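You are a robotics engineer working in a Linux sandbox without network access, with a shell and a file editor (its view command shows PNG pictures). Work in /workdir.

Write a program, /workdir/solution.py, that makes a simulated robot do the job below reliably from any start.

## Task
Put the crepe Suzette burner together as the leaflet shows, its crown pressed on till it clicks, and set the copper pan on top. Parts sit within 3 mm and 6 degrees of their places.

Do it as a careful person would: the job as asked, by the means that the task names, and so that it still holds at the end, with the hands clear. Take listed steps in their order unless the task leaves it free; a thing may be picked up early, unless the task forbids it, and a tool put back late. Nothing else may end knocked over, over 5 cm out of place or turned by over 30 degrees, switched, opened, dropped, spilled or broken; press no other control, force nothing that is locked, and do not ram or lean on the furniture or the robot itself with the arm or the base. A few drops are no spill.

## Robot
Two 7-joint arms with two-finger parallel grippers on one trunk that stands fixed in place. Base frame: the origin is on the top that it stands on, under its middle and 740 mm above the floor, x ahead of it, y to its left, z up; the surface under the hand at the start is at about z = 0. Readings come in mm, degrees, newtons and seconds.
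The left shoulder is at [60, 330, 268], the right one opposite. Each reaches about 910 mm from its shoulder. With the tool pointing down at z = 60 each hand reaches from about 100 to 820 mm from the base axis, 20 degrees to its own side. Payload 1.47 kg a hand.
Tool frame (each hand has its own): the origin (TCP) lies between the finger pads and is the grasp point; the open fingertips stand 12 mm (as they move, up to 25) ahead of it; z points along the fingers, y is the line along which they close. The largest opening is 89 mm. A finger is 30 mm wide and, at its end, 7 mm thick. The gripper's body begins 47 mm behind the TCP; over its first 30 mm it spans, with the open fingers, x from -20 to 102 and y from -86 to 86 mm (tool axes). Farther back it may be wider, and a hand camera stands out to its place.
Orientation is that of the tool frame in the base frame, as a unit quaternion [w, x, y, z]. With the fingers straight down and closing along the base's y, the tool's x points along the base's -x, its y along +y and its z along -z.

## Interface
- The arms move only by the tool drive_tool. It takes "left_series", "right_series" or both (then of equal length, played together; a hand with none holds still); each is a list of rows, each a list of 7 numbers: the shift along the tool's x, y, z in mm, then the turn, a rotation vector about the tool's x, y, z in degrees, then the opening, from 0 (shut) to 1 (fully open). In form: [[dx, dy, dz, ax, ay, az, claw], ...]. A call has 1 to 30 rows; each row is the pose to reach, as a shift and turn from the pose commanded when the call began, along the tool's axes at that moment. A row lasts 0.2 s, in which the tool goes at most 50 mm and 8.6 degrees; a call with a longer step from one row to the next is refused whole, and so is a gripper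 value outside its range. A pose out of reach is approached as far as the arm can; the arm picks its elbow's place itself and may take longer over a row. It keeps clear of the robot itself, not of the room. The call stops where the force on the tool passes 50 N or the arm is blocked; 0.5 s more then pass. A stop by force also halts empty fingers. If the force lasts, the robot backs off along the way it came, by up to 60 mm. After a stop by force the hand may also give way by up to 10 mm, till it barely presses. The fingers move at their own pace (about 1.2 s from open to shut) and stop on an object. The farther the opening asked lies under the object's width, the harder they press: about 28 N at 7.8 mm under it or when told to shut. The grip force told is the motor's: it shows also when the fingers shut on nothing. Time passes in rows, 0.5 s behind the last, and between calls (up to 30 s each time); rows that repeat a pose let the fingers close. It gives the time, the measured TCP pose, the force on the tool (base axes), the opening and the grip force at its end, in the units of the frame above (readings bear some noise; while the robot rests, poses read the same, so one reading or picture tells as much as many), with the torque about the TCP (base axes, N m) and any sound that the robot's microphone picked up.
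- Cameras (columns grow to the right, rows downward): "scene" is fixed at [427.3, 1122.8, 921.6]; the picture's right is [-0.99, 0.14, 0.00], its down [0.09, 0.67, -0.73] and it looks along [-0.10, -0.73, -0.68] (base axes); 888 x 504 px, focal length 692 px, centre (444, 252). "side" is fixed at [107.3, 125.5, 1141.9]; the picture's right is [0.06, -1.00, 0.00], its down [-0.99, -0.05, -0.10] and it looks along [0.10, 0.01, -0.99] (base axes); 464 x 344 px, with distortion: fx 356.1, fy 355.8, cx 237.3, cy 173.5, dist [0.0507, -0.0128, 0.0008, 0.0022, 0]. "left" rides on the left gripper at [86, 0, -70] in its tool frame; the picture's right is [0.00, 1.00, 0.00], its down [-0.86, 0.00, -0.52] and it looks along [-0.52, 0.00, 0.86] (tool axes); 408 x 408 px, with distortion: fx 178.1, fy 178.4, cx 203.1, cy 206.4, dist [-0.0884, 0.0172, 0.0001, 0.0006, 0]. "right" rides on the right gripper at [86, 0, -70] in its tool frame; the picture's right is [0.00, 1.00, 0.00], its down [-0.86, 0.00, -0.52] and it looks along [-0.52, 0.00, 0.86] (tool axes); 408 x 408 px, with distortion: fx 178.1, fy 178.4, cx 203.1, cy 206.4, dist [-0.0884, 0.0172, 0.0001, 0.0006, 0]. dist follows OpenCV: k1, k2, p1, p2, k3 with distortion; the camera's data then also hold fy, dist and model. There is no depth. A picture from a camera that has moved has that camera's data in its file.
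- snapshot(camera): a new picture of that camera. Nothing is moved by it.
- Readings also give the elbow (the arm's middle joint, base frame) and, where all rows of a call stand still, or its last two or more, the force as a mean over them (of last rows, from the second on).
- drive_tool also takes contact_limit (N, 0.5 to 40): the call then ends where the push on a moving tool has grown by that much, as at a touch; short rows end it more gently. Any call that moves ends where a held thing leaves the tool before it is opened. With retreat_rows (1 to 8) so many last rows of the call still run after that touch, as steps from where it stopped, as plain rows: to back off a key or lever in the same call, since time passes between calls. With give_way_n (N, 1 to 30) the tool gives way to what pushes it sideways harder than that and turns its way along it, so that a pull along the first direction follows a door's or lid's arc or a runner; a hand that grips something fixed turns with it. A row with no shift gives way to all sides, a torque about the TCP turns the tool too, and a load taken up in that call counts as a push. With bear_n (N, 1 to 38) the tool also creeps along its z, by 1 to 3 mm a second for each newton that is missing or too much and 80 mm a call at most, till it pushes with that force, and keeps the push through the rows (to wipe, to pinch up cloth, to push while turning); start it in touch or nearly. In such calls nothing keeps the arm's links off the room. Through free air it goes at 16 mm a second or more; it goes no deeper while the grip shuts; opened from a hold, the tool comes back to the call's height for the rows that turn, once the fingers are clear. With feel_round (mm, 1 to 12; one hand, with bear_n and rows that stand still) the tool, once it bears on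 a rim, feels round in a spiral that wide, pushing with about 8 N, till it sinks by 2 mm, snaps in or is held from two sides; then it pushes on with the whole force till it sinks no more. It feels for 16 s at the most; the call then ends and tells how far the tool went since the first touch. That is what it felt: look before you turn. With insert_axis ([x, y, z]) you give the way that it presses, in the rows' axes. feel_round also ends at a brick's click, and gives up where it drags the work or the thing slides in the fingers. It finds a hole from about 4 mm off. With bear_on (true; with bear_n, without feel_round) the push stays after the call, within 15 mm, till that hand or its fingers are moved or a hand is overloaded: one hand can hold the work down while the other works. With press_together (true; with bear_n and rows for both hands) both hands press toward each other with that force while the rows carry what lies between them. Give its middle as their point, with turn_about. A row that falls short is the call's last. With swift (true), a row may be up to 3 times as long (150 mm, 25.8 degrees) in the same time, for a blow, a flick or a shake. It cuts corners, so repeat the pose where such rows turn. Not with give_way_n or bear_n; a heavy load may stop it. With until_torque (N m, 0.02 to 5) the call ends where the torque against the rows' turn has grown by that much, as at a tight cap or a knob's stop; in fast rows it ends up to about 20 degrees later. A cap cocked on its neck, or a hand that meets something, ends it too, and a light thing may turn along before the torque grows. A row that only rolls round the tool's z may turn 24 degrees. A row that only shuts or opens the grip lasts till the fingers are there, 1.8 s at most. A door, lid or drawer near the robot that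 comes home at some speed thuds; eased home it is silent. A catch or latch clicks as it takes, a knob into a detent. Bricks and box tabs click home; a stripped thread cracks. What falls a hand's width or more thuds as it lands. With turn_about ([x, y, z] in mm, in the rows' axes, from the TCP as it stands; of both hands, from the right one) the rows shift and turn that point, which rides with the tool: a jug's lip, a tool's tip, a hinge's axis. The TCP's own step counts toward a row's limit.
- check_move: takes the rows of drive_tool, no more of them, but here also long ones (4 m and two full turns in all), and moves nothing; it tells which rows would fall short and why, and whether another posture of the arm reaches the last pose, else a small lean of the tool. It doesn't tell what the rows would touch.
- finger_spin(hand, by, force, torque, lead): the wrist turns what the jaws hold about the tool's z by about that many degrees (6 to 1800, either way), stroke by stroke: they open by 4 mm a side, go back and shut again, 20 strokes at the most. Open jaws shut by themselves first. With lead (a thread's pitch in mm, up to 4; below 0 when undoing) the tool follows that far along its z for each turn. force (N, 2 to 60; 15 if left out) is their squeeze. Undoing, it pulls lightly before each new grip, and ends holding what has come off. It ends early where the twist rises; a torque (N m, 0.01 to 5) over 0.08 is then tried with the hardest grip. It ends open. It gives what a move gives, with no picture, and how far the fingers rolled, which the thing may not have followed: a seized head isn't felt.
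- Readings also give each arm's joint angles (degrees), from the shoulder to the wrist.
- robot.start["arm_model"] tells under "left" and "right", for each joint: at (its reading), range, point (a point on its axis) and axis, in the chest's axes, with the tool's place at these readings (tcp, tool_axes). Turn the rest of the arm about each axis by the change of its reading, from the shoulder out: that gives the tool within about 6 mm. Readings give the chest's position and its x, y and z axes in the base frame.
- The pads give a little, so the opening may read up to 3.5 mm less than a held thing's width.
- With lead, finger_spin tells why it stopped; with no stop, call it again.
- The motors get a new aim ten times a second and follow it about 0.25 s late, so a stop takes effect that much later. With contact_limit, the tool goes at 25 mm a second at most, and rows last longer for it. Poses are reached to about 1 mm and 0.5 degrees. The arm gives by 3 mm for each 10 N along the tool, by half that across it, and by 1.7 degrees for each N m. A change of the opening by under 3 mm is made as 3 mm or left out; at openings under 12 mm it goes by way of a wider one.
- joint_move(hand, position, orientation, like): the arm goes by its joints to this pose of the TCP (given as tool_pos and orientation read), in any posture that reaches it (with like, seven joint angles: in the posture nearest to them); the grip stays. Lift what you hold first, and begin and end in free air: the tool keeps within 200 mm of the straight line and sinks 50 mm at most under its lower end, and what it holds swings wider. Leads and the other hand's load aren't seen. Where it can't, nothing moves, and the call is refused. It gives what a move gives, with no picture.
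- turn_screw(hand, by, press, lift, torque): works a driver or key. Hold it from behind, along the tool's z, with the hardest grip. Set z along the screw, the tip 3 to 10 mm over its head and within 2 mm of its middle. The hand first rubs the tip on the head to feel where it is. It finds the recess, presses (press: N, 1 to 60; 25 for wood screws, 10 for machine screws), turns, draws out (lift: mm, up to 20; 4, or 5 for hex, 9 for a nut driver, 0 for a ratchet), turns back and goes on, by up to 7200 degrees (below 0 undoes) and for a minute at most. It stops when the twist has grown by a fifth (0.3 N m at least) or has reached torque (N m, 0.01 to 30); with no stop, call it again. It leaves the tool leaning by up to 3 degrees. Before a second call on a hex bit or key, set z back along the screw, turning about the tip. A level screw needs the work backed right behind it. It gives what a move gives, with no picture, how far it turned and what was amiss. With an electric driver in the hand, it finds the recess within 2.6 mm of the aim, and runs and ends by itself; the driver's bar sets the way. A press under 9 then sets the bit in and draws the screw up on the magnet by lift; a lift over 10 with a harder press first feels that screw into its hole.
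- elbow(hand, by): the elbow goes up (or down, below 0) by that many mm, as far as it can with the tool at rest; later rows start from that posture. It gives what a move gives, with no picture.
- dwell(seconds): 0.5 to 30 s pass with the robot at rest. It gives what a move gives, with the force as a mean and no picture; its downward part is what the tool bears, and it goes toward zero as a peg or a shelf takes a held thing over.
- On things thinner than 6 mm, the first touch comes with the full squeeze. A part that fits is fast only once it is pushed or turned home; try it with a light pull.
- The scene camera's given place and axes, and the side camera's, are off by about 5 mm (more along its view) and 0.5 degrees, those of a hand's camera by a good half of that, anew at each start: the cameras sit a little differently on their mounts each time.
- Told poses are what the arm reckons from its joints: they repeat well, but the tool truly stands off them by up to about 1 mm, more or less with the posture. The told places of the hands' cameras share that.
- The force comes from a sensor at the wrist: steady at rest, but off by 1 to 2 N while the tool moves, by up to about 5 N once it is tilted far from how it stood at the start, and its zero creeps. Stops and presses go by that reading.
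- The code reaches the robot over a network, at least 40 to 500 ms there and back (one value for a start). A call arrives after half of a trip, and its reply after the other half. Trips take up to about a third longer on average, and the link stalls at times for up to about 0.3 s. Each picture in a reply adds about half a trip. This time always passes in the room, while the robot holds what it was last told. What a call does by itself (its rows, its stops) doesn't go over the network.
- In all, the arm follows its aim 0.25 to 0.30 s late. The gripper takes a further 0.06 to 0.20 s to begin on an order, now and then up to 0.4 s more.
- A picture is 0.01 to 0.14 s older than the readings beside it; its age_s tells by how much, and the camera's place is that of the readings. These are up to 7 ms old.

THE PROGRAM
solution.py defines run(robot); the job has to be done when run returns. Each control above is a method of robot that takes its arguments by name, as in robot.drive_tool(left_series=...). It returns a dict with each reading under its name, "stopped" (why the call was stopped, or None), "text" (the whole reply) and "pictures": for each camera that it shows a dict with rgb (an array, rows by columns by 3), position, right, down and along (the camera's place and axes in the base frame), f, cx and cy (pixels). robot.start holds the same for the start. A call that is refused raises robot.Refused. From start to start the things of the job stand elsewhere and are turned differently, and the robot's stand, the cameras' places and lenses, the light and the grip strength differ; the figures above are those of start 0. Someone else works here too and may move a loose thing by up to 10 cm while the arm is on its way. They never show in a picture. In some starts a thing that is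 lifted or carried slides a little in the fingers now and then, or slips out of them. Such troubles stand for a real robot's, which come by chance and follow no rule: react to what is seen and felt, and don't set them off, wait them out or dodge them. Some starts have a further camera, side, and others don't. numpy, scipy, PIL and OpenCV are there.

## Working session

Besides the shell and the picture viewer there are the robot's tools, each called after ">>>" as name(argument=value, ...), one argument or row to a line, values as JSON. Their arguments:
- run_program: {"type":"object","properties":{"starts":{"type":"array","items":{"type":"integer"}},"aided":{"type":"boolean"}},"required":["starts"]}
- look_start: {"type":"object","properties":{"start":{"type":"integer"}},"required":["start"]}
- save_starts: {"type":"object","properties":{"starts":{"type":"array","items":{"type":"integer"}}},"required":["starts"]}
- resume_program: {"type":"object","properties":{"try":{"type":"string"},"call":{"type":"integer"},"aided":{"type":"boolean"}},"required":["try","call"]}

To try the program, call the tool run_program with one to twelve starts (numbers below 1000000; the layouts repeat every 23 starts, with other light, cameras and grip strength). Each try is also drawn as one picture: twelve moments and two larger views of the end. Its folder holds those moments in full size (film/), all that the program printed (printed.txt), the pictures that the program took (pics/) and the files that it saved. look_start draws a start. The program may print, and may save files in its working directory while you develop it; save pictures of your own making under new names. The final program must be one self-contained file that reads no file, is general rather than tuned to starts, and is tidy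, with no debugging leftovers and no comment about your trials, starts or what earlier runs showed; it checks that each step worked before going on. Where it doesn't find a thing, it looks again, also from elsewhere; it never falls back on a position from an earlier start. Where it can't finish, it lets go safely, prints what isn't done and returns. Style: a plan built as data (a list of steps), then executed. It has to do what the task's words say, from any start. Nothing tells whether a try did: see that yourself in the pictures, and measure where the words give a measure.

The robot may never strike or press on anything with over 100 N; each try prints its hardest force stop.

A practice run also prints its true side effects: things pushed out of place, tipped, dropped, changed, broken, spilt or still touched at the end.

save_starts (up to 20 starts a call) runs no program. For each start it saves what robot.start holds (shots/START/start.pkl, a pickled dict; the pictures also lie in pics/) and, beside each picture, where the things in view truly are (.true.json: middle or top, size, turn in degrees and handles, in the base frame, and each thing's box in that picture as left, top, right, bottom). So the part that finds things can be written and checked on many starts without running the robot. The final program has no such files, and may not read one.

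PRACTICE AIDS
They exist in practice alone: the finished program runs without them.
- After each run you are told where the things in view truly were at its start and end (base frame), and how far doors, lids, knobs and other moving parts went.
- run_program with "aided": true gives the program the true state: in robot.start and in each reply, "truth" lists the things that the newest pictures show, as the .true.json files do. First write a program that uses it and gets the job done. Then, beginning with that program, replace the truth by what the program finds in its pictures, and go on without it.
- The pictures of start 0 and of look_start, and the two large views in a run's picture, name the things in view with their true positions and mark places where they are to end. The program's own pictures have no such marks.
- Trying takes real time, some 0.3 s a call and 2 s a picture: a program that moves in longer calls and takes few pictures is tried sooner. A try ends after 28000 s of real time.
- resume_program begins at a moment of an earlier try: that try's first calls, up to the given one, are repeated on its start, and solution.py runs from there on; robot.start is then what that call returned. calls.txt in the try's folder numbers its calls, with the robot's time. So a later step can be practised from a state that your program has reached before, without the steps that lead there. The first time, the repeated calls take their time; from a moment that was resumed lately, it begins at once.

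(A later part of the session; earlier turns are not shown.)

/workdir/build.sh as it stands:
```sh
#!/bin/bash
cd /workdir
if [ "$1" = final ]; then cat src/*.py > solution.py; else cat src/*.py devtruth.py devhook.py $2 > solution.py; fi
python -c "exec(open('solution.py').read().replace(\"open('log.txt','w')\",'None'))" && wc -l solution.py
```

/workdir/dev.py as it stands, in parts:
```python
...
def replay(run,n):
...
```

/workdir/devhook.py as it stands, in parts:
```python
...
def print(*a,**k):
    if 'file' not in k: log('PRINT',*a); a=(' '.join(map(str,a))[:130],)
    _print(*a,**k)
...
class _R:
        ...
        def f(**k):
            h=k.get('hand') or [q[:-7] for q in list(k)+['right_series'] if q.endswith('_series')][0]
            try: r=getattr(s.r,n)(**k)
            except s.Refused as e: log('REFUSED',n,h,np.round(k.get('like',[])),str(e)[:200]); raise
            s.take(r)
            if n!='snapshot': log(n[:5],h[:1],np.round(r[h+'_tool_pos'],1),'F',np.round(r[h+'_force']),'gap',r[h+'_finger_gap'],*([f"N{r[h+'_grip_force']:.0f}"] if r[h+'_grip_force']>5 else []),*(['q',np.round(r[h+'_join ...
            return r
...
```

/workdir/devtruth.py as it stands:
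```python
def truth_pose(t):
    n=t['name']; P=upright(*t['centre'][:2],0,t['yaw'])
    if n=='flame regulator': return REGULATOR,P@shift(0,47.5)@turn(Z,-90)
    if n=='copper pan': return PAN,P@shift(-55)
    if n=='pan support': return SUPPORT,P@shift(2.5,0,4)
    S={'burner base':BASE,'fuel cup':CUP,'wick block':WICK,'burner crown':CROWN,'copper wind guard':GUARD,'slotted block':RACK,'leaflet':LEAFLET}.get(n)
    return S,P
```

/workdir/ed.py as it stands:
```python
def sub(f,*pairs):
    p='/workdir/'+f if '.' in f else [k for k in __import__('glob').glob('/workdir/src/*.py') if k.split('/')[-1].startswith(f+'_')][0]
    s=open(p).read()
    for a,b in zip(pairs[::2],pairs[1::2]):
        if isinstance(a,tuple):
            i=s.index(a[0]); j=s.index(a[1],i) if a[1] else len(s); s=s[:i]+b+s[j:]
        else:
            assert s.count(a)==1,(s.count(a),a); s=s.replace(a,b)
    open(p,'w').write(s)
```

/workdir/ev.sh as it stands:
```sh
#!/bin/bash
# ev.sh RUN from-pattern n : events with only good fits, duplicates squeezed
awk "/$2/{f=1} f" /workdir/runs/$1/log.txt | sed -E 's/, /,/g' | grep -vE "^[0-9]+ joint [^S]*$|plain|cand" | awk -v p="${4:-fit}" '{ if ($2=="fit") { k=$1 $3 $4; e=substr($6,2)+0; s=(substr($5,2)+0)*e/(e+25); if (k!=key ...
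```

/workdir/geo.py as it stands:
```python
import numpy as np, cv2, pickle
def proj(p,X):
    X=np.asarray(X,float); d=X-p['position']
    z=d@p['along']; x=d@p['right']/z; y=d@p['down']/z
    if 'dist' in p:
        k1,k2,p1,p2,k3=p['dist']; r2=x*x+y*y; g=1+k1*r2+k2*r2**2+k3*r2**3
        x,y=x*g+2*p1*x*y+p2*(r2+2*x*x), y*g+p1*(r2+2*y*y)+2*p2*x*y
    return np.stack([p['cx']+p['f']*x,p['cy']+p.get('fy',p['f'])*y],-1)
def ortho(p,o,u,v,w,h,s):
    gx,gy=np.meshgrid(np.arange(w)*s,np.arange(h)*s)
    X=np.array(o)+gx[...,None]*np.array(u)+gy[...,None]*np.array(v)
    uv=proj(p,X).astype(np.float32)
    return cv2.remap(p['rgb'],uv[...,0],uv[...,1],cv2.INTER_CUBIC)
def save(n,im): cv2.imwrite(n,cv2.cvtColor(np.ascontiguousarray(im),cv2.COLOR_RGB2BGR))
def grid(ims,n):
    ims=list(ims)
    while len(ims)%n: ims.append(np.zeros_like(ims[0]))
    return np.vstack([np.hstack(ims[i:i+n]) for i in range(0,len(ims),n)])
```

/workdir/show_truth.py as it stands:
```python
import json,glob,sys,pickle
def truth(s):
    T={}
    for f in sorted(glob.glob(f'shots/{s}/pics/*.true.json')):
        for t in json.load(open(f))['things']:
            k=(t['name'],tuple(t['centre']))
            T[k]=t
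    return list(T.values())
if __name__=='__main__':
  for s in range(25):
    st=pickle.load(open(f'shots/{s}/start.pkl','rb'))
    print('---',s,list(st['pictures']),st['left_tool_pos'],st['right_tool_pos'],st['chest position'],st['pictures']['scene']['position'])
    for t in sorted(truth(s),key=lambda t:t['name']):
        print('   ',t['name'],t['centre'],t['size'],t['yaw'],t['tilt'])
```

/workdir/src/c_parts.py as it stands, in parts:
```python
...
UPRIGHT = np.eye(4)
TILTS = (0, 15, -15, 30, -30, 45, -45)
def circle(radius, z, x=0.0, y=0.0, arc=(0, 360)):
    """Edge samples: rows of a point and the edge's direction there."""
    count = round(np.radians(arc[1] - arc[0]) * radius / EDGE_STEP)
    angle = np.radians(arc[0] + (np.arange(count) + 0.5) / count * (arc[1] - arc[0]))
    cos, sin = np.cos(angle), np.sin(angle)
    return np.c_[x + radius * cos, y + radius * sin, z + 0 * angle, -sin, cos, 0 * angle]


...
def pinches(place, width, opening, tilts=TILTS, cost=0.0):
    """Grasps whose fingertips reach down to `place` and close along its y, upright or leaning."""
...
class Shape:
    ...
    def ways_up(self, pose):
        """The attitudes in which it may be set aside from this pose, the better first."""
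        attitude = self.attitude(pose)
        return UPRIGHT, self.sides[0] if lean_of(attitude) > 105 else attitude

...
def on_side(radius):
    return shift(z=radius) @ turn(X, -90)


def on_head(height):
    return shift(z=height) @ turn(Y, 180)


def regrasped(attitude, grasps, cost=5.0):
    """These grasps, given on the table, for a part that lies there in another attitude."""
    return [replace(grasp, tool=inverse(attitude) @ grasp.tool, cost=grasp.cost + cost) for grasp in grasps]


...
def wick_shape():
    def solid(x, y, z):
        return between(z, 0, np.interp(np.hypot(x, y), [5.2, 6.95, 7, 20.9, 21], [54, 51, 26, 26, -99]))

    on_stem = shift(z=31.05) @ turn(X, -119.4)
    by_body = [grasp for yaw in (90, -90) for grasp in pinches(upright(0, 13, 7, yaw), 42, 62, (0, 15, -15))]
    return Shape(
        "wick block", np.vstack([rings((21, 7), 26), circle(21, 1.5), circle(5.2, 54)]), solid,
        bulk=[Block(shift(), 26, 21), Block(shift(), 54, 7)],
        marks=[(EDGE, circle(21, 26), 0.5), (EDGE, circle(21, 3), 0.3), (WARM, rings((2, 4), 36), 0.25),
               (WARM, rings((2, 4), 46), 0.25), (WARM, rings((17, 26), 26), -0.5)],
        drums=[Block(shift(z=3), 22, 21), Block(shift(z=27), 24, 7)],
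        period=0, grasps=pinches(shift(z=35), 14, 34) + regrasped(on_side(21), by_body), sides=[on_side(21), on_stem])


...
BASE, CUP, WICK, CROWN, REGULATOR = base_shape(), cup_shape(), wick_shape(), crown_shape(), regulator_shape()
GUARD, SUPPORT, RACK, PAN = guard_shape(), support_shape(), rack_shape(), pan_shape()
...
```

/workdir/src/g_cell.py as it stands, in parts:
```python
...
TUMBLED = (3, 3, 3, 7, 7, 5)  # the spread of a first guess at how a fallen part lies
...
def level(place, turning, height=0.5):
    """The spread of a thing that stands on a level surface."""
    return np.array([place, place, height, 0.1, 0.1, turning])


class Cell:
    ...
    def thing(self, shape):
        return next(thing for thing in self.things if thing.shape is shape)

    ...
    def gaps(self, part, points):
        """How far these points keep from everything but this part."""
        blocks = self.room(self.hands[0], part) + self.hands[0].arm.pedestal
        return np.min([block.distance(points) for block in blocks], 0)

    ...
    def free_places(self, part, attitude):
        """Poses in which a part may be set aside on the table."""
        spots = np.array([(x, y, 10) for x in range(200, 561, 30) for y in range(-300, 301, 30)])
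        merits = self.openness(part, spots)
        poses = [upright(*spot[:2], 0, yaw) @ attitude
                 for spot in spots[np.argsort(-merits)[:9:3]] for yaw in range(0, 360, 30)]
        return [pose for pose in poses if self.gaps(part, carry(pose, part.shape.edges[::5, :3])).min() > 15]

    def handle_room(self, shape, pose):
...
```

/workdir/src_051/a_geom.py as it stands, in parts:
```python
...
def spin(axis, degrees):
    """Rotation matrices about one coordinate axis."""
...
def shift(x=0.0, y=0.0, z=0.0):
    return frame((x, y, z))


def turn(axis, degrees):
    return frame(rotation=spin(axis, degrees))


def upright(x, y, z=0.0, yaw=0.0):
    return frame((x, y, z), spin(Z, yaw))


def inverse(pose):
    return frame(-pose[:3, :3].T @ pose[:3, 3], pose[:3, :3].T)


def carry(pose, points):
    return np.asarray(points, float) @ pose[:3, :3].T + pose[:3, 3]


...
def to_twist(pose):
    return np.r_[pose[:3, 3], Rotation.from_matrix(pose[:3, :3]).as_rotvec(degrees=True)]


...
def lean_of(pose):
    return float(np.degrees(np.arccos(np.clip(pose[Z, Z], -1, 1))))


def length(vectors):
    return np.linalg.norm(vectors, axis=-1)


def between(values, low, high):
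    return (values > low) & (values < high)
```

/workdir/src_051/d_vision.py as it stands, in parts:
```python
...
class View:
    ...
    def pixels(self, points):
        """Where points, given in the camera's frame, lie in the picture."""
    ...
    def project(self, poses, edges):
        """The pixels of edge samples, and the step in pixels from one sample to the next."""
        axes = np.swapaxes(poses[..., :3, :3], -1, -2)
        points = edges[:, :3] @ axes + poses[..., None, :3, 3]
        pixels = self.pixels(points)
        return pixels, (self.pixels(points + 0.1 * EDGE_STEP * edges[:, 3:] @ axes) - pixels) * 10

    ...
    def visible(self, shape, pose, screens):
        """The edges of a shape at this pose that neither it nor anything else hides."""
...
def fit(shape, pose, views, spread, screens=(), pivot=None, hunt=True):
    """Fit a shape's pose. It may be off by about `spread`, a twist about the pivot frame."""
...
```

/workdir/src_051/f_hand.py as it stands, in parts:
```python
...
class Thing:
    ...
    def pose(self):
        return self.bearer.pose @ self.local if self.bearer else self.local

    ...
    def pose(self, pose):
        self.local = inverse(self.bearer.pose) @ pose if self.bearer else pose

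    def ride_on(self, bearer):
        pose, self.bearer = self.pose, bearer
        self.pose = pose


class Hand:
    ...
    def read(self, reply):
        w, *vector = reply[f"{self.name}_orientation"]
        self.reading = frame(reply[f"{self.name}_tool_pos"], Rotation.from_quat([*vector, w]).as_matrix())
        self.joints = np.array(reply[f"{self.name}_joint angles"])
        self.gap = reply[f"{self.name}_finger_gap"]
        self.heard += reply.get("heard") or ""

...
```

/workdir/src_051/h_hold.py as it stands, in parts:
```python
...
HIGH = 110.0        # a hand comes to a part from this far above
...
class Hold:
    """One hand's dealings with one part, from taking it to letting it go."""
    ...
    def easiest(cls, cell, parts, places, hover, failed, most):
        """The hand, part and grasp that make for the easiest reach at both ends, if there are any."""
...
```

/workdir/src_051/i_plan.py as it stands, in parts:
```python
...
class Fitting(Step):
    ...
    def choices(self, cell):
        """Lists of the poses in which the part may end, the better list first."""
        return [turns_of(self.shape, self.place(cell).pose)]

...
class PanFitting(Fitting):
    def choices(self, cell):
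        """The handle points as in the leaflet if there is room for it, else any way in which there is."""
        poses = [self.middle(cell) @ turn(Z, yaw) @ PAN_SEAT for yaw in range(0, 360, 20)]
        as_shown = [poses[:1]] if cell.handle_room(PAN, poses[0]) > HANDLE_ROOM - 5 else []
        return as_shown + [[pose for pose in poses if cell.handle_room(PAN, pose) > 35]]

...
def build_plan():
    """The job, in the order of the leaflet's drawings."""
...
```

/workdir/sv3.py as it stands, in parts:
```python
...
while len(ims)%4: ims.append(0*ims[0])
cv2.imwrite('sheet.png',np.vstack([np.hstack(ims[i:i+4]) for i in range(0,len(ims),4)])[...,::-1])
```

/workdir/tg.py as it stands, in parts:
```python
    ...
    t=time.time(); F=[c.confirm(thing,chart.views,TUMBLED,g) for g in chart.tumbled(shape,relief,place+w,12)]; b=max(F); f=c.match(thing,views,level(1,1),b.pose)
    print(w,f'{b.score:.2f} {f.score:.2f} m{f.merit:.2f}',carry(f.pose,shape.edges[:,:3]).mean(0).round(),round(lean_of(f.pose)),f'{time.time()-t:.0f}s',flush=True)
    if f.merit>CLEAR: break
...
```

```bash
cd /workdir; python - <<'E'
from ed import sub
sub('c','''    grasps = pinches(shift(z=12), 50, 70)
''','',''' period=0,
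        grasps=grasps + regrasped(on_head(36), grasps), sides=[on_side(25), on_head(36)])''',''' period=0, grasps=pinches(shift(z=12), 50, 70), sides=[on_side(25)])''')
sub('g','TWO_FACED = (CUP, CROWN, GUARD, SUPPORT)','TWO_FACED = (CROWN, GUARD, SUPPORT)')
E
cat > lg2.py <<'E'
exec(open('dev.py').read())
rng=np.random.default_rng(int(sys.argv[1])); S,att={'c':(CROWN,CROWN.sides[1]),'w':(WICK,WICK.sides[1])}[sys.argv[3]]
runs={'c':['052_start207:50','052_start204:49','052_start200:35'],'w':['052_start201:39','052_start204:41','052_start200:28']}[sys.argv[3]]
for k in range(int(sys.argv[2])):
    run,n=runs[k%3].split(':'); c,v=replay(run,int(n)); g=c.thing(S); g.ride_on(None); f=[s for s in build_plan() if getattr(s,'shape',0) is S][0]
    for h in c.hands: h.mount=np.eye(4); h.load=None
    while True:
        P=upright(*(c.thing(BASE).pose[:2,3]+spin(Z,rng.uniform(0,360))[:2,0]*rng.uniform(115,200)),0,rng.uniform(0,360))@att
        if c.gaps(g,carry(P,S.edges[:,:3])).min()>1 and P[0,3]>60: break
    g.pose=P; t=time.time(); seq=[]
    for _ in range(3):
        h=Hold.easiest(c,[g],f.choices(c)[0],f.hover,[],25)
        if h: seq.append(f'DIRECT:{h.cost:.0f} t{180-lean_of(h.grasp.tool):.0f}'); break
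        for a in S.ways_up(g.pose):
            h=Hold.easiest(c,[g],c.free_places(g,a),HIGH,[],75)
            if h: break
        if not h: seq.append('NONE'); break
        seq.append(f'L{lean_of(a):.0f}:{h.cost:.0f} t{180-lean_of(h.grasp.tool):.0f}'); g.pose=h.goal
    print(run,S.name,P[:3,3].round(),seq,f'{time.time()-t:.0f}s',flush=True)
E
(timeout 550 python lg2.py 0 6 c > o0.txt &  timeout 550 python lg2.py 1 6 w > o1.txt; wait); cat o0.txt o1.txt
```

```text
052_start207 burner crown [105.  82.  14.] ['NONE'] 10s
052_start204 burner crown [483. 127.  14.] ['NONE'] 7s
052_start200 burner crown [155.  64.  14.] ['NONE'] 9s
052_start207 burner crown [364. 114.  14.] ['NONE'] 8s
052_start204 burner crown [374.  15.  14.] ['NONE'] 9s
052_start200 burner crown [378. 342.  14.] ['NONE'] 7s
052_start201 wick block [508.  99.  31.] ['L90:6 t90', 'DIRECT:8 t45'] 7s
052_start204 wick block [369. -24.  31.] ['L90:6 t90', 'DIRECT:12 t45'] 7s
052_start200 wick block [206. 333.  31.] ['NONE'] 6s
052_start201 wick block [253. 180.  31.] ['L90:9 t105', 'DIRECT:17 t45'] 9s
052_start204 wick block [269. 262.  31.] ['L90:7 t90', 'L90:5 t90', 'L90:5 t90'] 11s
052_start200 wick block [465. 131.  31.] ['L90:6 t90', 'DIRECT:6 t45'] 6s
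```

```bash
cd /workdir; python - <<'E'
from ed import sub
sub('c','''pinches(shift(z=2.5), 58, 78, (*TILTS, 60, -60))''','''pinches(shift(z=2.5), 58, 78, WIDE_TILTS)''',
'''TILTS = (0, 15, -15, 30, -30, 45, -45)
''','''TILTS = (0, 15, -15, 30, -30, 45, -45)
WIDE_TILTS = (*TILTS, 60, -60)  # for a part that may have to be stood up
''','''period=0, grasps=pinches(shift(z=12), 50, 70), sides=[on_side(25)])''','''period=0,
        grasps=pinches(shift(z=12), 50, 70, WIDE_TILTS), sides=[on_side(25)])''',
'''        period=0, grasps=pinches(shift(z=35), 14, 34) + regrasped(on_side(21), by_body), sides=[on_side(21), on_stem])''',
'''        period=0, grasps=pinches(shift(z=35), 14, 34, WIDE_TILTS) + regrasped(on_side(21), by_body),
        sides=[on_side(21), on_stem])''','sides=[on_side(29), on_head(14)]','sides=[on_side(29) @ turn(Z, 90), on_head(14)]')
E
sed -i "s/^runs=/if len(sys.argv)>4: CROWN.sides[0]=on_side(29)@turn(Z,-90)\nruns=/" lg2.py
(timeout 550 python lg2.py 0 4 c > o0.txt;  timeout 550 python lg2.py 0 4 c x >> o0.txt) &  timeout 550 python lg2.py 1 9 w > o1.txt; wait; cat o0.txt o1.txt
```

```text
052_start207 burner crown [105.  82.  14.] ['L90:10 t150', 'DIRECT:6 t45'] 9s
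052_start204 burner crown [483. 127.  14.] ['L90:9 t150', 'L90:9 t150', 'L90:9 t150'] 22s
052_start200 burner crown [155.  64.  14.] ['L90:10 t150', 'DIRECT:6 t45'] 9s
052_start207 burner crown [364. 114.  14.] ['L90:9 t150', 'DIRECT:7 t45'] 8s
052_start207 burner crown [105.  82.  14.] ['L90:29 t120', 'DIRECT:5 t30'] 11s
052_start204 burner crown [483. 127.  14.] ['L90:13 t120', 'DIRECT:8 t60'] 8s
052_start200 burner crown [155.  64.  14.] ['NONE'] 10s
052_start207 burner crown [364. 114.  14.] ['L90:18 t120', 'DIRECT:5 t30'] 8s
052_start201 wick block [508.  99.  31.] ['L90:6 t90', 'DIRECT:8 t60'] 7s
052_start204 wick block [369. -24.  31.] ['L90:6 t90', 'DIRECT:10 t60'] 7s
052_start200 wick block [206. 333.  31.] ['NONE'] 7s
052_start201 wick block [253. 180.  31.] ['L90:9 t105', 'DIRECT:7 t60'] 9s
052_start204 wick block [269. 262.  31.] ['L90:7 t90', 'L90:5 t90', 'DIRECT:8 t60'] 10s
052_start200 wick block [465. 131.  31.] ['L90:6 t90', 'DIRECT:6 t45'] 6s
052_start201 wick block [250. 131.  31.] ['NONE'] 6s
052_start204 wick block [327. -57.  31.] ['L90:6 t90', 'DIRECT:6 t45'] 6s
052_start200 wick block [179.  98.  31.] ['L90:7 t105', 'DIRECT:6 t45'] 6s
```

```bash
cd /workdir; python - <<'E'
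from ed import sub
sub('c','pinches(upright(0, 13, 7, yaw), 42, 62, (0, 15, -15))','pinches(upright(0, 13, 7, yaw), 42, 62)')
sub('g','''        """Poses in which a part may be set aside on the table."""''','''        """Poses in which a part may be set aside on the table. One that is left lying is at least turned."""''',
'''        return [pose for pose in poses if self.gaps(part, carry(pose, part.shape.edges[::5, :3])).min() > 15]''',
'''        return [pose for pose in poses if self.gaps(part, carry(pose, part.shape.edges[::5, :3])).min() > 15
                and (attitude is UPRIGHT or length(to_twist(inverse(part.pose) @ pose)[3:]) > 50)]''')
E
(timeout 550 python lg2.py 0 9 c > o0.txt) &  timeout 550 python lg2.py 1 9 w > o1.txt; wait; cat o0.txt o1.txt; grep -n "^179\|^18[0-9]" runs/052_start201/calls.txt | head -1; awk '$2>178 && $2<192' runs/052_start201/calls.txt;  awk '$2>178 && $2<192' runs/052_start207/calls.txt
```

```text
052_start207 burner crown [105.  82.  14.] ['L90:10 t150', 'DIRECT:6 t45'] 8s
052_start204 burner crown [483. 127.  14.] ['L90:9 t150', 'L90:11 t150', 'DIRECT:8 t60'] 15s
052_start200 burner crown [155.  64.  14.] ['L90:10 t150', 'DIRECT:6 t45'] 8s
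052_start207 burner crown [364. 114.  14.] ['L90:9 t150', 'DIRECT:7 t45'] 8s
052_start204 burner crown [374.  15.  14.] ['L90:9 t150', 'DIRECT:8 t60'] 9s
052_start200 burner crown [378. 342.  14.] ['L90:10 t150', 'DIRECT:6 t45'] 7s
052_start207 burner crown [317. 308.  14.] ['L90:9 t150', 'DIRECT:5 t30'] 8s
052_start204 burner crown [190.  10.  14.] ['L90:10 t150', 'L90:11 t150', 'DIRECT:8 t60'] 20s
052_start200 burner crown [465. 153.  14.] ['L90:9 t150', 'DIRECT:8 t60'] 8s
052_start201 wick block [508.  99.  31.] ['L90:6 t90', 'DIRECT:8 t60'] 9s
052_start204 wick block [369. -24.  31.] ['L90:6 t90', 'DIRECT:9 t60'] 10s
052_start200 wick block [206. 333.  31.] ['L90:20 t135', 'DIRECT:6 t45'] 11s
052_start201 wick block [253. 180.  31.] ['L90:8 t120', 'DIRECT:7 t60'] 12s
052_start204 wick block [269. 262.  31.] ['L90:7 t90', 'L90:5 t90', 'DIRECT:6 t60'] 16s
052_start200 wick block [465. 131.  31.] ['L90:6 t90', 'DIRECT:7 t60'] 9s
052_start201 wick block [250. 131.  31.] ['L90:15 t135', 'DIRECT:7 t60'] 13s
052_start204 wick block [327. -57.  31.] ['L90:6 t90', 'DIRECT:6 t45'] 9s
052_start200 wick block [179.  98.  31.] ['L90:7 t105', 'DIRECT:6 t45'] 10s
179:179 549.3 s joint_move
84 178.6 s joint_move
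85 181.1 s drive_tool
86 182.9 s drive_tool
87 184.6 s drive_tool
88 186.7 s joint_move
89 186.9 s snapshot
90 190.6 s joint_move
91 190.9 s snapshot
91 178.4 s joint_move
92 179.5 s joint_move
93 181.1 s drive_tool
94 183.3 s drive_tool
95 185.0 s joint_move
96 185.3 s snapshot
97 189.1 s joint_move
98 189.4 s snapshot
```

```bash
cd /workdir; python mkres.py 052_start201 37 2 "(378,246,0,0)" && ./build.sh dev res.py
```

```text
2572 solution.py
```

>>> resume_program(
  try="052_start201",
  call=89,
  aided=true,
)

```text
start 201: the program ran to its end; ended at 1059 s after 252 calls; force stops 0; side effects: none; picture: runs/053_start201/film.png
truly, at the start (base frame, mm): burner base middle [375.0, 144.0, 36.0], turned -11.0 degrees; fuel cup middle [196.0, 268.0, 18.0], turned 87.0 degrees; wick block middle [143.0, 559.0, 27.0], turned 11.0 degrees; flame regulator middle [392.0, 302.0, 8.0], turned 98.0 degrees; copper wind guard middle [186.0, 56.0, 42.0], turned -100.0 degrees; pan support middle [369.0, 506.0, 29.0], turned -121.0 degrees; pan support middle [407.0, 483.0, 29.0], turned -121.0 degrees; pan support middle [445.0, 459.0, 29.0], turned -121.0 degrees; copper pan middle [403.0, -290.0, 22.0], turned -79.0 degrees; burner crown middle [224.0, 457.0, 7.0], turned 32.0 degrees; slotted block middle [406.0, 481.0, 8.0], turned -121.0 degrees; leaflet middle [658.0, 163.0, 133.0], turned -90.0 degrees; bag of sugar middle [707.0, 670.0, 69.0], turned -100.0 degrees
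truly, at the end (base frame, mm): burner base middle [375.0, 144.0, 36.0], turned -11.0 degrees; fuel cup middle [376.0, 145.0, 42.0], turned 106.0 degrees; wick block middle [376.0, 145.0, 55.0], turned 38.0 degrees; flame regulator middle [392.0, 302.0, 8.0], turned 98.0 degrees; copper wind guard middle [186.0, 56.0, 42.0], turned -100.0 degrees; pan support middle [369.0, 506.0, 29.0], turned -121.0 degrees; pan support middle [407.0, 483.0, 29.0], turned -121.0 degrees; pan support middle [445.0, 459.0, 29.0], turned -121.0 degrees; copper pan middle [403.0, -290.0, 22.0], turned -79.0 degrees; burner crown middle [376.0, 145.0, 57.0], turned 82.0 degrees; leaflet middle [658.0, 163.0, 133.0], turned -90.0 degrees; slotted block middle [406.0, 481.0, 8.0], turned -121.0 degrees
put the wick block in the cup: the wick block is not where it was
put the wick block in the cup: the wick block is nowhere to be seen
put the wick block in the cup: the fingers have missed the wick block
put the wick block in the cup: the fingers have missed the wick block
```

```bash
cd /workdir; python mkres.py 052_start207 40 2 "(208,200,0,0)" && ./build.sh dev res.py
```

```text
2572 solution.py
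```

>>> resume_program(
  try="052_start207",
  call=96,
  aided=true,
)

```text
start 207: the program ran to its end; ended at 322 s after 57 calls; force stops 0; side effects: none; picture: runs/054_start207/film.png
truly, at the start (base frame, mm): burner base middle [194.0, 187.0, 36.0], turned 8.0 degrees; fuel cup middle [196.0, 392.0, 18.0], turned -125.0 degrees; wick block middle [484.0, 403.0, 27.0], turned 21.0 degrees; flame regulator middle [446.0, 162.0, 8.0], turned -18.0 degrees; copper wind guard middle [138.0, -127.0, 42.0], turned 14.0 degrees; pan support middle [323.0, 493.0, 29.0], turned -92.0 degrees; pan support middle [368.0, 491.0, 29.0], turned -92.0 degrees; pan support middle [413.0, 490.0, 29.0], turned -92.0 degrees; copper pan middle [480.0, -332.0, 22.0], turned -15.0 degrees; burner crown middle [390.0, 322.0, 7.0], turned -42.0 degrees; slotted block middle [368.0, 489.0, 8.0], turned -92.0 degrees; leaflet middle [665.0, 36.0, 133.0], turned -90.0 degrees; bag of sugar middle [707.0, 670.0, 69.0], turned -100.0 degrees
truly, at the end (base frame, mm): burner base middle [194.0, 187.0, 36.0], turned 8.0 degrees; fuel cup middle [194.0, 187.0, 42.0], turned -174.0 degrees; wick block middle [195.0, 186.0, 55.0], turned -21.0 degrees; flame regulator middle [446.0, 162.0, 8.0], turned -18.0 degrees; copper wind guard middle [138.0, -127.0, 42.0], turned 14.0 degrees; pan support middle [323.0, 493.0, 29.0], turned -92.0 degrees; pan support middle [368.0, 491.0, 29.0], turned -92.0 degrees; pan support middle [413.0, 490.0, 29.0], turned -92.0 degrees; copper pan middle [480.0, -332.0, 22.0], turned -15.0 degrees; burner crown middle [194.0, 187.0, 57.0], turned -162.0 degrees; slotted block middle [368.0, 489.0, 8.0], turned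 -92.0 degrees
set the crown over the stem: the burner crown is not where it was
```

```bash
cd /workdir; for r in $(ls runs | tail -2); do echo $r; ./ev.sh $r "=====" 200 | grep -vE "drive . [^S]*$|fit base|held|REFUSED" | cut -c1-100 | head -48; done
```

```text
053_start201
187 ===== put the wick block in the cup
187 PRINT put the wick block in the cup: the wick block is not where it was
193 fit block v[1,2] s0.27 e209 err[2.5 -15.6 z0.1/-18 y0 t0.1/119]
200 fit block v[1,2,3] s0.51 e208 err[5.1 -22.7 z27.1/-18 y0 t111.1/119]
244 fit block v[4,5] s0.24 e167 err[1.4 -7.9 z0.1/-18 y0 t0.0/119]
251 fit block v[4,5,6] s0.53 e160 err[6.7 -21.4 z25.8/-18 y0 t110.2/119]
315 fit block v[7,8,9,10,11,12,13,14,15] s0.19 e95 err[282.5 -695.4 z0.1/-18 y0 t0.0/119]
327 fit block v[16,17] s0.23 e157 err[309.7 -687.5 z-0.1/-18 y0 t0.1/119]
337 fit block v[16,17,18] s0.28 e184 err[313.3 -702.4 z31.8/-18 y0 t120.2/119]
379 fit block v[19,20] s0.14 e186 err[13 -672.9 z0.1/-18 y0 t0.1/119]
386 fit block v[19,20,21] s0.31 e227 err[49.4 -686.9 z22.5/-18 y0 t95.5/119]
420 fit block v[22,23] s0.25 e112 err[14.7 -672.6 z0.1/-18 y0 t0.1/119]
423 fit block v[22,23,24] s0.32 e193 err[-4.7 -660.5 z20.9/-18 y0 t79.2/119]
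449 fit block v[25,26] s0.18 e175 err[39.9 -667.2 z0/-18 y0 t0.0/119]
453 fit block v[25,26,27] s0.46 e170 err[57.7 -747.4 z19.8/-18 y0 t87.5/119]
493 fit block v[28,29] s0.17 e182 err[12.9 -673 z0.0/-18 y0 t0.0/119]
500 fit block v[28,29,30] s0.33 e224 err[57.7 -734.1 z26.0/-18 y0 t96.5/119]
500 PRINT put the wick block in the cup: the wick block is nowhere to be seen
538 fit block v[31,32] s0.27 e142 err[2.7 -13.5 z-0.1/-18 y0 t0.0/119]
545 fit block v[31,32,33] s0.63 e152 err[5.7 -23.1 z29.0/-18 y0 t112.0/119]
590 fit block v[34,35] s0.25 e169 err[1.4 -8.2 z0.1/-18 y0 t0.0/119]
596 fit block v[34,35,36] s0.57 e165 err[6.4 -22.7 z29.8/-18 y0 t110.0/119]
660 fit block v[37,38,39,40,41,42,43,44,45] s0.22 e64 err[288.6 -699.5 z0.2/-18 y0 t0.0/119]
673 fit block v[46,47] s0.20 e176 err[342.8 -685.6 z-0.1/-18 y0 t0.0/119]
681 fit block v[46,47,48] s0.30 e154 err[326.4 -691.8 z38.7/-18 y0 t145.5/119]
726 fit block v[49,50] s0.26 e154 err[302.4 -700 z-0.3/-18 y0 t0.1/119]
731 fit block v[49,50,51] s0.33 e237 err[276.5 -693.6 z17.1/-18 y0 t73.9/119]
773 fit block v[52,53] s0.16 e183 err[13 -673.2 z0.1/-18 y0 t0.0/119]
780 fit block v[52,53,54] s0.31 e223 err[58.1 -733.9 z23.7/-18 y0 t96.6/119]
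822 fit block v[55,56] s0.22 e175 err[27.3 -669.8 z0.0/-18 y0 t0.0/119]
824 fit block v[55,56,57] s0.42 e92 err[22.3 -724.3 z70.1/-18 y0 t134.1/119]
824 --- choice left cost 17.1 grasp 7 tilt 60.0
865 fit block v[58] s0.50 e32 err[2.9 -22.2 z31.5/-18 y0 t109.7/119]
865 fit block v[58] s0.00 e0 err[-0.1 1.3 z0.0/0 y-0.3 t0.0/0]
865 fit crown v[58] s0.00 e0 err[1.1 -6.7 z0.0/0 y0 t0.0/0]
865 fit regulator v[58] s0.80 e307 err[-0.6 -1.4 z0/0 y0.3 t0.0/0]
869 fit block v[59] s0.46 e94 err[4.6 -22 z31.4/-18 y0 t110.8/119]
869 fit block v[58,59] s0.49 e124 err[5.1 -22.2 z30.4/-18 y0 t110.2/119]
873 drive l [368,362.1,31.9] F [0,1,1] gap 33.6 STOP stopped in row 3 (left hand): the force on the 
874 PRINT put the wick block in the cup: the fingers have missed the wick block
874 --- choice left cost 22.91 grasp 7 tilt 60.0
881 fit block v[60] s0.46 e45 err[3.9 -22.3 z32.1/-18 y0 t109.7/119]
881 fit block v[60] s0.00 e0 err[-0.1 1.3 z0.0/0 y-0.3 t0.0/0]
881 fit crown v[60] s0.00 e0 err[1.1 -6.7 z0.0/0 y0 t0.0/0]
881 fit regulator v[60] s0.82 e288 err[-0.7 -1.5 z-0.3/0 y0.4 t0.1/0]
886 fit block v[61] s0.39 e93 err[4.8 -22.2 z31.0/-18 y0 t110.7/119]
886 fit block v[60,61] s0.41 e141 err[5.2 -22.5 z30.5/-18 y0 t110.7/119]
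889 drive l [367.9,361.9,32] F [0,1,1] gap 33.6 STOP stopped in row 3 (left hand): the force on the 
054_start207
185 ===== set the crown over the stem
185 PRINT set the crown over the stem: the burner crown is not where it was
191 fit crown v[1,2] s0.53 e145 err[0.9 -0.5 z0/-6 y0 t0.0/154]
198 fit crown v[1,2,3] s0.63 e317 err[2.9 2.6 z20.9/-6 y0 t155.2/154]
228 fit crown v[4,5,6] s0.82 e435 err[2.8 0.7 z24.1/-6 y0 t155.1/154]
228 --- no choice
228 --- no choice
228 --- choice left cost 10.29 grasp 12 tilt 150.0
241 fit crown v[7] s0.84 e133 err[2.6 1.7 z23.0/-6 y0 t155.2/154]
241 fit block v[7] s0.57 e245 err[-1 1.4 z0/0 y-0.4 t0.0/0]
241 fit regulator v[7] s0.75 e21 err[0.7 0.8 z0.1/0 y2.4 t0.0/0]
245 fit crown v[8] s0.79 e139 err[2.2 1.7 z23.2/-6 y0 t154.7/154]
245 fit crown v[7,8] s0.79 e271 err[2.4 1.6 z23.3/-6 y0 t154.8/154]
251 fit crown v[9] s0.73 e108 err[2 1.1 z24.5/-6 y0 t154.4/154]
253 fit crown v[10] s0.84 e120 err[2.3 1.3 z52.0/22 y0 t154.3/154]
264 fit crown v[11] s0.87 e123 err[6.9 -0.1 z139.4/109 y0 t89.9/90]
268 fit crown v[12] s0.89 e124 err[7 -0.1 z54.6/24 y0 t90.5/91]
272 drive l [333.4,30.4,28.5] F [0,0,-1] gap 57 N26 STOP stopped in row 12 (left hand): the force on
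272 fit crown v[13] s0.85 e125 err[6.7 -0.3 z29.9/-3 y0 t89.5/90]
276 --- choice left cost 8.16 grasp 7 tilt 60.0
287 fit crown v[14] s0.76 e79 err[7.1 -1.9 z24.8/-6 y0 t89.4/90]
287 fit guard v[14] s0.00 e0 err[0.8 -1.2 z0.0/0 y0.2 t0.0/0]
287 fit regulator v[14] s0.67 e260 err[-0.5 -0.8 z-0.5/0 y-0.1 t0.0/0]
291 fit crown v[15] s0.72 e104 err[6.8 -1.4 z26.2/-6 y0 t87.7/90]
291 fit crown v[14,15] s0.68 e183 err[6.8 -1.4 z26.1/-6 y0 t88.0/90]
297 fit crown v[16] s0.83 e113 err[7.4 -1.3 z28.1/-6 y0 t90.3/90]
299 fit crown v[17] s0.83 e115 err[7.5 -0.9 z55.8/22 y0 t90.3/90]
309 fit crown v[18] s0.78 e114 err[-0.4 -0.6 z111.5/111 y0 t0.4/1]
312 fit crown v[19] s0.74 e118 err[0.4 -0.8 z88.0/88 y0 t0.9/1]
316 drive l [196.1,178.8,77.9] F [-1,0,-1] gap 57 N27 STOP stopped in row 15 (left hand): the force 
316 fit crown v[20] s0.51 e17 err[0 0.5 z51.9/51 y0 t0.7/2]
322 fit crown v[21,22] s0.79 e210 err[0.4 -0.1 z49.8/50 y0 t0.5/0]
322 MISFIT crown [-0.71,1.06,-1.9] err[0.3 0 z49.9/50 y0 t0.0/0] err[0.8 -0.5 z-0.2/0 y-0.3 t0.3/0]
322 SITS crown True [-1.2,-0.6,-1.9,0.1,0,0]
322 DONE crown [-0.5,-0.1,-1.9,-0.2,0,0] err[0.3 0 z49.9/50 y0 t0.0/0] snap
322 ===== press the crown on till it clicks
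```

```bash
cd /workdir; cat > cr.py <<'E'
exec(open('dev.py').read())
c,v=replay('053_start201',59); P=c.thing(WICK).pose; print(P.round(2)); print([t for t in v.p['truth'] if 'wick' in t['name']])
ims=[]
for n in (1,2,3,4,5,6,59,61):
    c,v=replay('053_start201',n); uv=v.pixels(carry(inverse(v.pose)@P,WICK.edges[:,:3])); m=uv.mean(0); r=(uv.max(0)-uv.min(0)).max()*.7+6
    k=360/int(2*r); im=cv2.getRectSubPix(v.rgb,(int(2*r),int(2*r)),tuple(map(float,m))); im=cv2.resize(im,(360,360),interpolation=cv2.INTER_CUBIC)
    E=v.visible(WICK,P,()); 
    for q in v.project(inverse(v.pose)@P,E)[0]: cv2.circle(im,np.int32((q-m)*k+179.5),1,(255,0,0),-1)
    ims.append(im)
cv2.imwrite('sheet.png',np.vstack([np.hstack(ims[i:i+4]) for i in range(0,len(ims),4)])[...,::-1])
E
python cr.py
```

```text
[[ -0.36   0.9   -0.23 388.93]
 [  0.24   0.33   0.91 304.78]
 [  0.9    0.27  -0.34  31.54]
 [  0.     0.     0.     1.  ]]
[{'name': 'wick block', 'centre': [386.0, 327.0, 18.0], 'size': [42.0, 42.0, 54.0], 'yaw': 6.0, 'tilt': 119, 'foot_top_z': [-18.0, 54.0]}]
```

View /workdir/sheet.png

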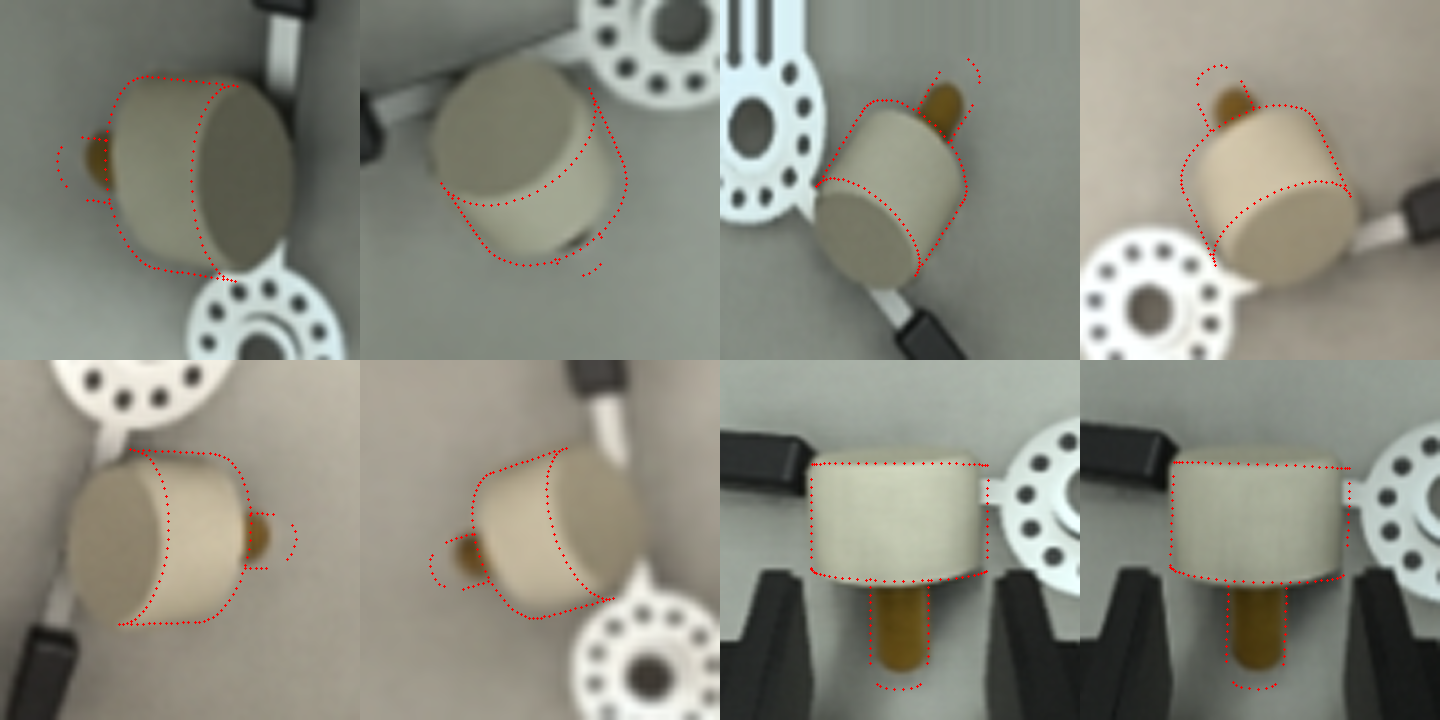

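```bash
cd /workdir; cat > cr.py <<'E'
exec(open('dev.py').read())
R=[replay('053_start201',n) for n in (1,2,3,4,5,6,59,61)]; V=[v for _,v in R]
def solid(x, y, z):
    return between(z, 1.4, np.interp(np.hypot(x, y), [5.2, 6.95, 7, 20.9, 21], [54, 51, 26, 26, -99]))
W2=replace(WICK,solid=solid)
P=max(fit(W2,upright(386,327,0,y)@WICK.sides[1]@shift(z=0)@np.eye(4) if 0 else upright(386,327,0,y)@shift(0,-23.5)@WICK.sides[1],V,level(1,2),pivot=upright(386,327)) for y in range(0,30,4)); print(P.score,P.pose.round(2)); P=P.pose
for S in (WICK,W2):
  for vs in (V[:3],V[3:6],V[6:]):
    a=fit(S,P,vs,level(1,1),pivot=upright(386,327)); b=fit(S,P,vs,TUMBLED); print(f'{a.score:.2f}/{a.extent:.0f} free {b.score:.2f} lean {lean_of(b.pose):.0f}',(b.pose-P)[:3,3])
ims=[]
for v in V:
    uv=v.pixels(carry(inverse(v.pose)@P,WICK.edges[:,:3])); m=uv.mean(0); r=(uv.max(0)-uv.min(0)).max()*.7+6
    k=360/int(2*r); im=cv2.getRectSubPix(v.rgb,(int(2*r),int(2*r)),tuple(map(float,m))); im=cv2.resize(im,(360,360),interpolation=cv2.INTER_CUBIC)
    E=v.visible(W2,P,()); 
    for q in v.project(inverse(v.pose)@P,E)[0]: cv2.circle(im,np.int32((q-m)*k+179.5),1,(255,0,0),-1)
    ims.append(im)
cv2.imwrite('sheet.png',np.vstack([np.hstack(ims[i:i+4]) for i in range(0,len(ims),4)])[...,::-1])
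E
python cr.py
```

```text
0.45030536551609185 [[  0.97   0.12  -0.22 391.12]
 [  0.25  -0.48   0.84 303.92]
 [  0.    -0.87  -0.49  31.27]
 [  0.     0.     0.     1.  ]]
0.47/202 free 0.50 lean 111 [-0.14  0.24 -3.88]
0.39/154 free 0.54 lean 109 [ 1.29  1.11 -3.56]
0.52/186 free 0.54 lean 120 [ 0.73 -0.25 -2.06]
0.53/269 free 0.51 lean 113 [ 0.1  -0.58 -2.46]
0.46/205 free 0.50 lean 114 [ 1.5  -0.67  0.18]
0.42/236 free 0.39 lean 110 [ 0.22  0.91 -1.44]
```

View /workdir/sheet.png

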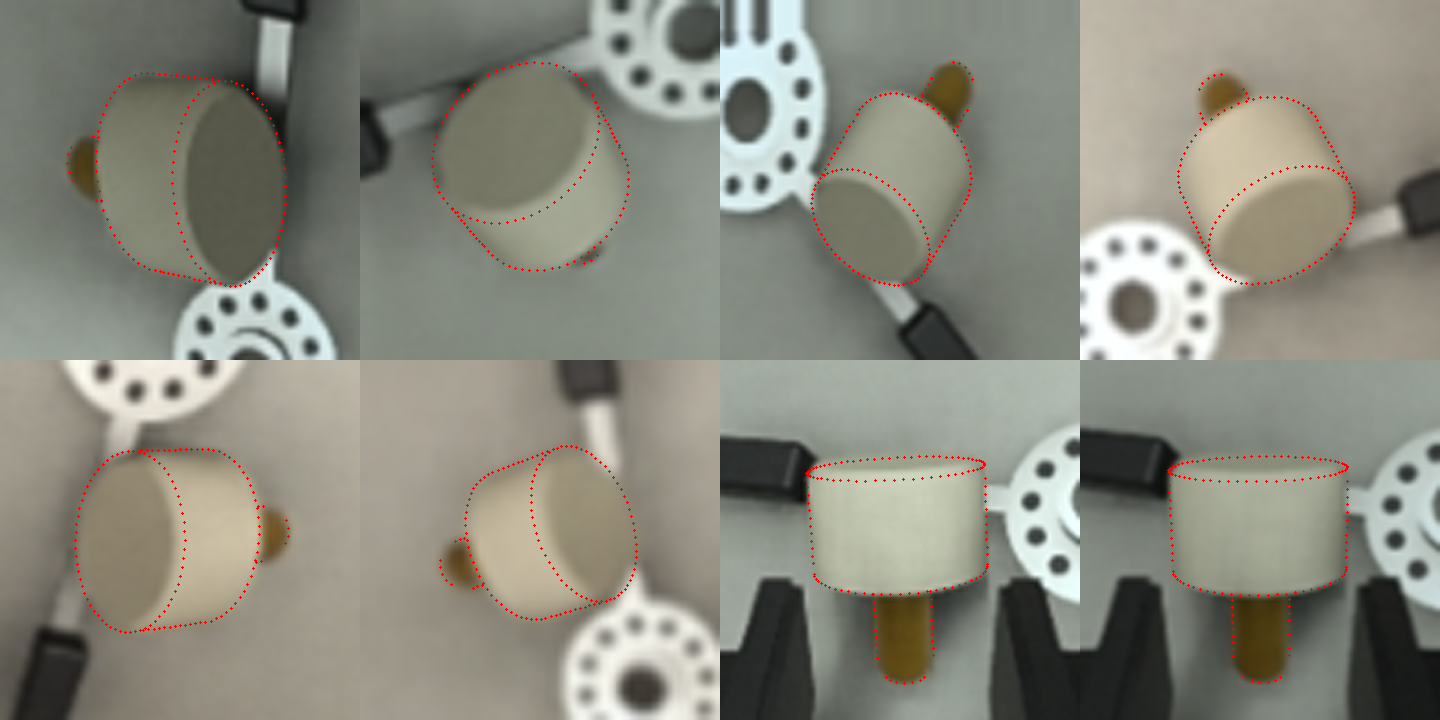

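```bash
cd /workdir; cat > cr.py <<'E'
exec(open('dev.py').read())
R=[replay('053_start201',n) for n in (1,2,3,4,5,6,59,61)]; V=[v for _,v in R]
P=upright(391.1,304,0,14.6)@WICK.sides[1]
for r in (18.5,19,19.5,20,20.5):
  S=replace(WICK,edges=np.vstack([WICK.edges,circle(r,0)])); o=[]
  for vs in (V[:3],V[3:6],V[6:]):
    a=fit(S,P,vs,level(1,1),pivot=upright(386,327)); b=fit(S,P,vs,TUMBLED); o.append(f'{a.score:.2f}/{a.extent:.0f} free {b.score:.2f} lean {lean_of(b.pose):.0f} {(b.pose-P)[:3,3].round(1)}')
  print(r,*o,sep=' | ')
E
python cr.py
```

```text
18.5 | 0.60/323 free 0.61 lean 120 [-0.3 -0.1 -0.1] | 0.55/247 free 0.54 lean 120 [ 0.5  0.4 -1. ] | 0.61/269 free 0.41 lean 110 [ 0.4  0.8 -1.7]
19 | 0.60/327 free 0.61 lean 119 [-0.4 -0.  -0.9] | 0.53/250 free 0.53 lean 119 [ 0.7  0.6 -2. ] | 0.61/272 free 0.41 lean 110 [ 0.4  0.8 -1.7]
19.5 | 0.55/329 free 0.58 lean 118 [-0.4  0.1 -1.7] | 0.46/251 free 0.51 lean 118 [ 0.8  0.9 -3.6] | 0.61/273 free 0.47 lean 117 [ 0.5  0.1 -0.9]
20 | 0.43/333 free 0.54 lean 116 [-0.5  0.2 -2.5] | 0.40/254 free 0.48 lean 116 [ 1.   0.9 -4. ] | 0.60/276 free 0.58 lean 120 [-0.2 -0.2  1.3]
20.5 | 0.38/335 free 0.51 lean 114 [-0.6  0.5 -3.8] | 0.36/256 free 0.50 lean 113 [ 1.2  0.6 -3.2] | 0.59/277 free 0.55 lean 120 [-0.2 -0.2  1.5]
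```

```bash
cd /workdir; python - <<'E'
from ed import sub
sub('c','circle(21, 1.5), circle(5.2, 54)','circle(21, 1.5), circle(18.8, 0), circle(5.2, 54)')
E
python mkres.py 052_start201 37 1 "(378,246,0,0)" && ./build.sh dev res.py
```

```text
2572 solution.py
```

>>> resume_program(
  try="052_start201",
  call=89,
  aided=true,
)

```text
start 201: the program ran to its end; ended at 200 s after 6 calls; force stops 0; side effects: none; picture: runs/055_start201/film.png
truly, at the start (base frame, mm): burner base middle [375.0, 144.0, 36.0], turned -11.0 degrees; fuel cup middle [196.0, 268.0, 18.0], turned 87.0 degrees; wick block middle [143.0, 559.0, 27.0], turned 11.0 degrees; flame regulator middle [392.0, 302.0, 8.0], turned 98.0 degrees; copper wind guard middle [186.0, 56.0, 42.0], turned -100.0 degrees; pan support middle [369.0, 506.0, 29.0], turned -121.0 degrees; pan support middle [407.0, 483.0, 29.0], turned -121.0 degrees; pan support middle [445.0, 459.0, 29.0], turned -121.0 degrees; copper pan middle [403.0, -290.0, 22.0], turned -79.0 degrees; burner crown middle [224.0, 457.0, 7.0], turned 32.0 degrees; slotted block middle [406.0, 481.0, 8.0], turned -121.0 degrees; leaflet middle [658.0, 163.0, 133.0], turned -90.0 degrees; bag of sugar middle [707.0, 670.0, 69.0], turned -100.0 degrees
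truly, at the end (base frame, mm): burner base middle [375.0, 144.0, 36.0], turned -11.0 degrees; fuel cup middle [376.0, 144.0, 42.0], turned 106.0 degrees; wick block middle [386.0, 327.0, 18.0], turned 6.0 degrees; flame regulator middle [392.0, 302.0, 8.0], turned 98.0 degrees; copper wind guard middle [186.0, 56.0, 42.0], turned -100.0 degrees; pan support middle [369.0, 506.0, 29.0], turned -121.0 degrees; pan support middle [407.0, 483.0, 29.0], turned -121.0 degrees; pan support middle [445.0, 459.0, 29.0], turned -121.0 degrees; copper pan middle [403.0, -290.0, 22.0], turned -79.0 degrees; burner crown middle [224.0, 457.0, 7.0], turned 32.0 degrees; leaflet middle [658.0, 163.0, 133.0], turned -90.0 degrees; slotted block middle [406.0, 481.0, 8.0], turned -121.0 degrees
put the wick block in the cup: the wick block is not where it was
at32), None, how)
           ~~~~~~~~~^^^^^^^^^^^^^^^^^^^^^^^^^^^^^^^^^^^^^^^^^^^^^
cv2.error: OpenCV(4.12.0) /io/opencv/modules/imgproc/src/imgwarp.cpp:1713: error: (-215:Assertion failed) dst.cols < SHRT_MAX && dst.rows < SHRT_MAX && src.cols < SHRT_MAX && src.rows < SHRT_MAX in function 'remap'
```

```bash
cd /workdir; for r in $(ls runs | tail -1); do echo $r; ./ev.sh $r "=====" 200 | grep -vE "drive . [^S]*$|fit base|held|REFUSED|fit reg|fit cro" | cut -c1-100 | head -48; done
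```

```text
055_start201
187 ===== put the wick block in the cup
187 PRINT put the wick block in the cup: the wick block is not where it was
192 fit block v[1,2] s0.26 e209 err[2.1 -15.7 z0.1/-18 y0 t0.0/119]
199 fit block v[1,2,3] s0.61 e325 err[4.7 -23.2 z31.2/-18 y0 t119.5/119]
199 Traceback (most recent call last):
 File "solution.py",line 2548,in run
 try: _run(_R(robot))
 ~~~~^^^^^^^^^^^
 File "solution.py",line 2572,in _run
 if not carry_out(s,c): break
 ~~~~~~~~~^^^^^
 File "solution.py",line 2510,in carry_out
 log('=====',step.title); r=_co(step,cell)
 ~~~^^^^^^^^^^^
 File "solution.py",line 2430,in carry_out
 cell.find_again(astray)
 ~~~~~~~~~~~~~~~^^^^^^^^
 File "solution.py",line 1736,in find_again
 self.search(thing)
 ~~~~~~~~~~~^^^^^^^
 File "solution.py",line 1747,in search
 found = clearest(everywhere())
 File "solution.py",line 1042,in clearest
 for found in fits:
 ^^^^
 File "solution.py",line 1743,in everywhere
 yield from self.sightings(thing,thing.pose,WINDOWS)
 File "solution.py",line 1772,in sightings
 best = max(self.confirm(thing,chart.views,TUMBLED,guess)
 for guess in chart.tumbled(thing.shape,relief,place + window,12))
 File "solution.py",line 1773,in <genexpr>
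 for guess in chart.tumbled(thing.shape,relief,place + window,12))
 ~~~~~~~~~~~~~^^^^^^^^^^^^^^^^^^^^^^^^^^^^^^^^^^^^^^^^^
 File "solution.py",line 1167,in tumbled
 rough = agreement(sights,spots @ leaning[lean],0)
 File "solution.py",line 981,in agreement
 field = sample(view.fields[sharp],pixels)
 File "solution.py",line 797,in sample
 return cv2.remap(image,places.astype(np.float32),None,how)
 ~~~~~~~~~^^^^^^^^^^^^^^^^^^^^^^^^^^^^^^^^^^^^^^^^^^^^^
cv2.error: OpenCV(4.12.0) /io/opencv/modules/imgproc/src/imgwarp.cpp:1713: error: (-215:Assertion fa
```

```bash
cd /workdir; python - <<'E'
from ed import sub
sub('d','''            lean, place = np.nonzero((lifts < lifts.min(0) + 4) | (lifts == lifts[0]))
''','''            excess = (lifts - lifts.min(0)) * (lifts != lifts[0])
            lean, place = np.nonzero(excess <= min(4, np.quantile(excess, 0.3)))
''')
E
./build.sh dev res.py
```

```text
2573 solution.py
```

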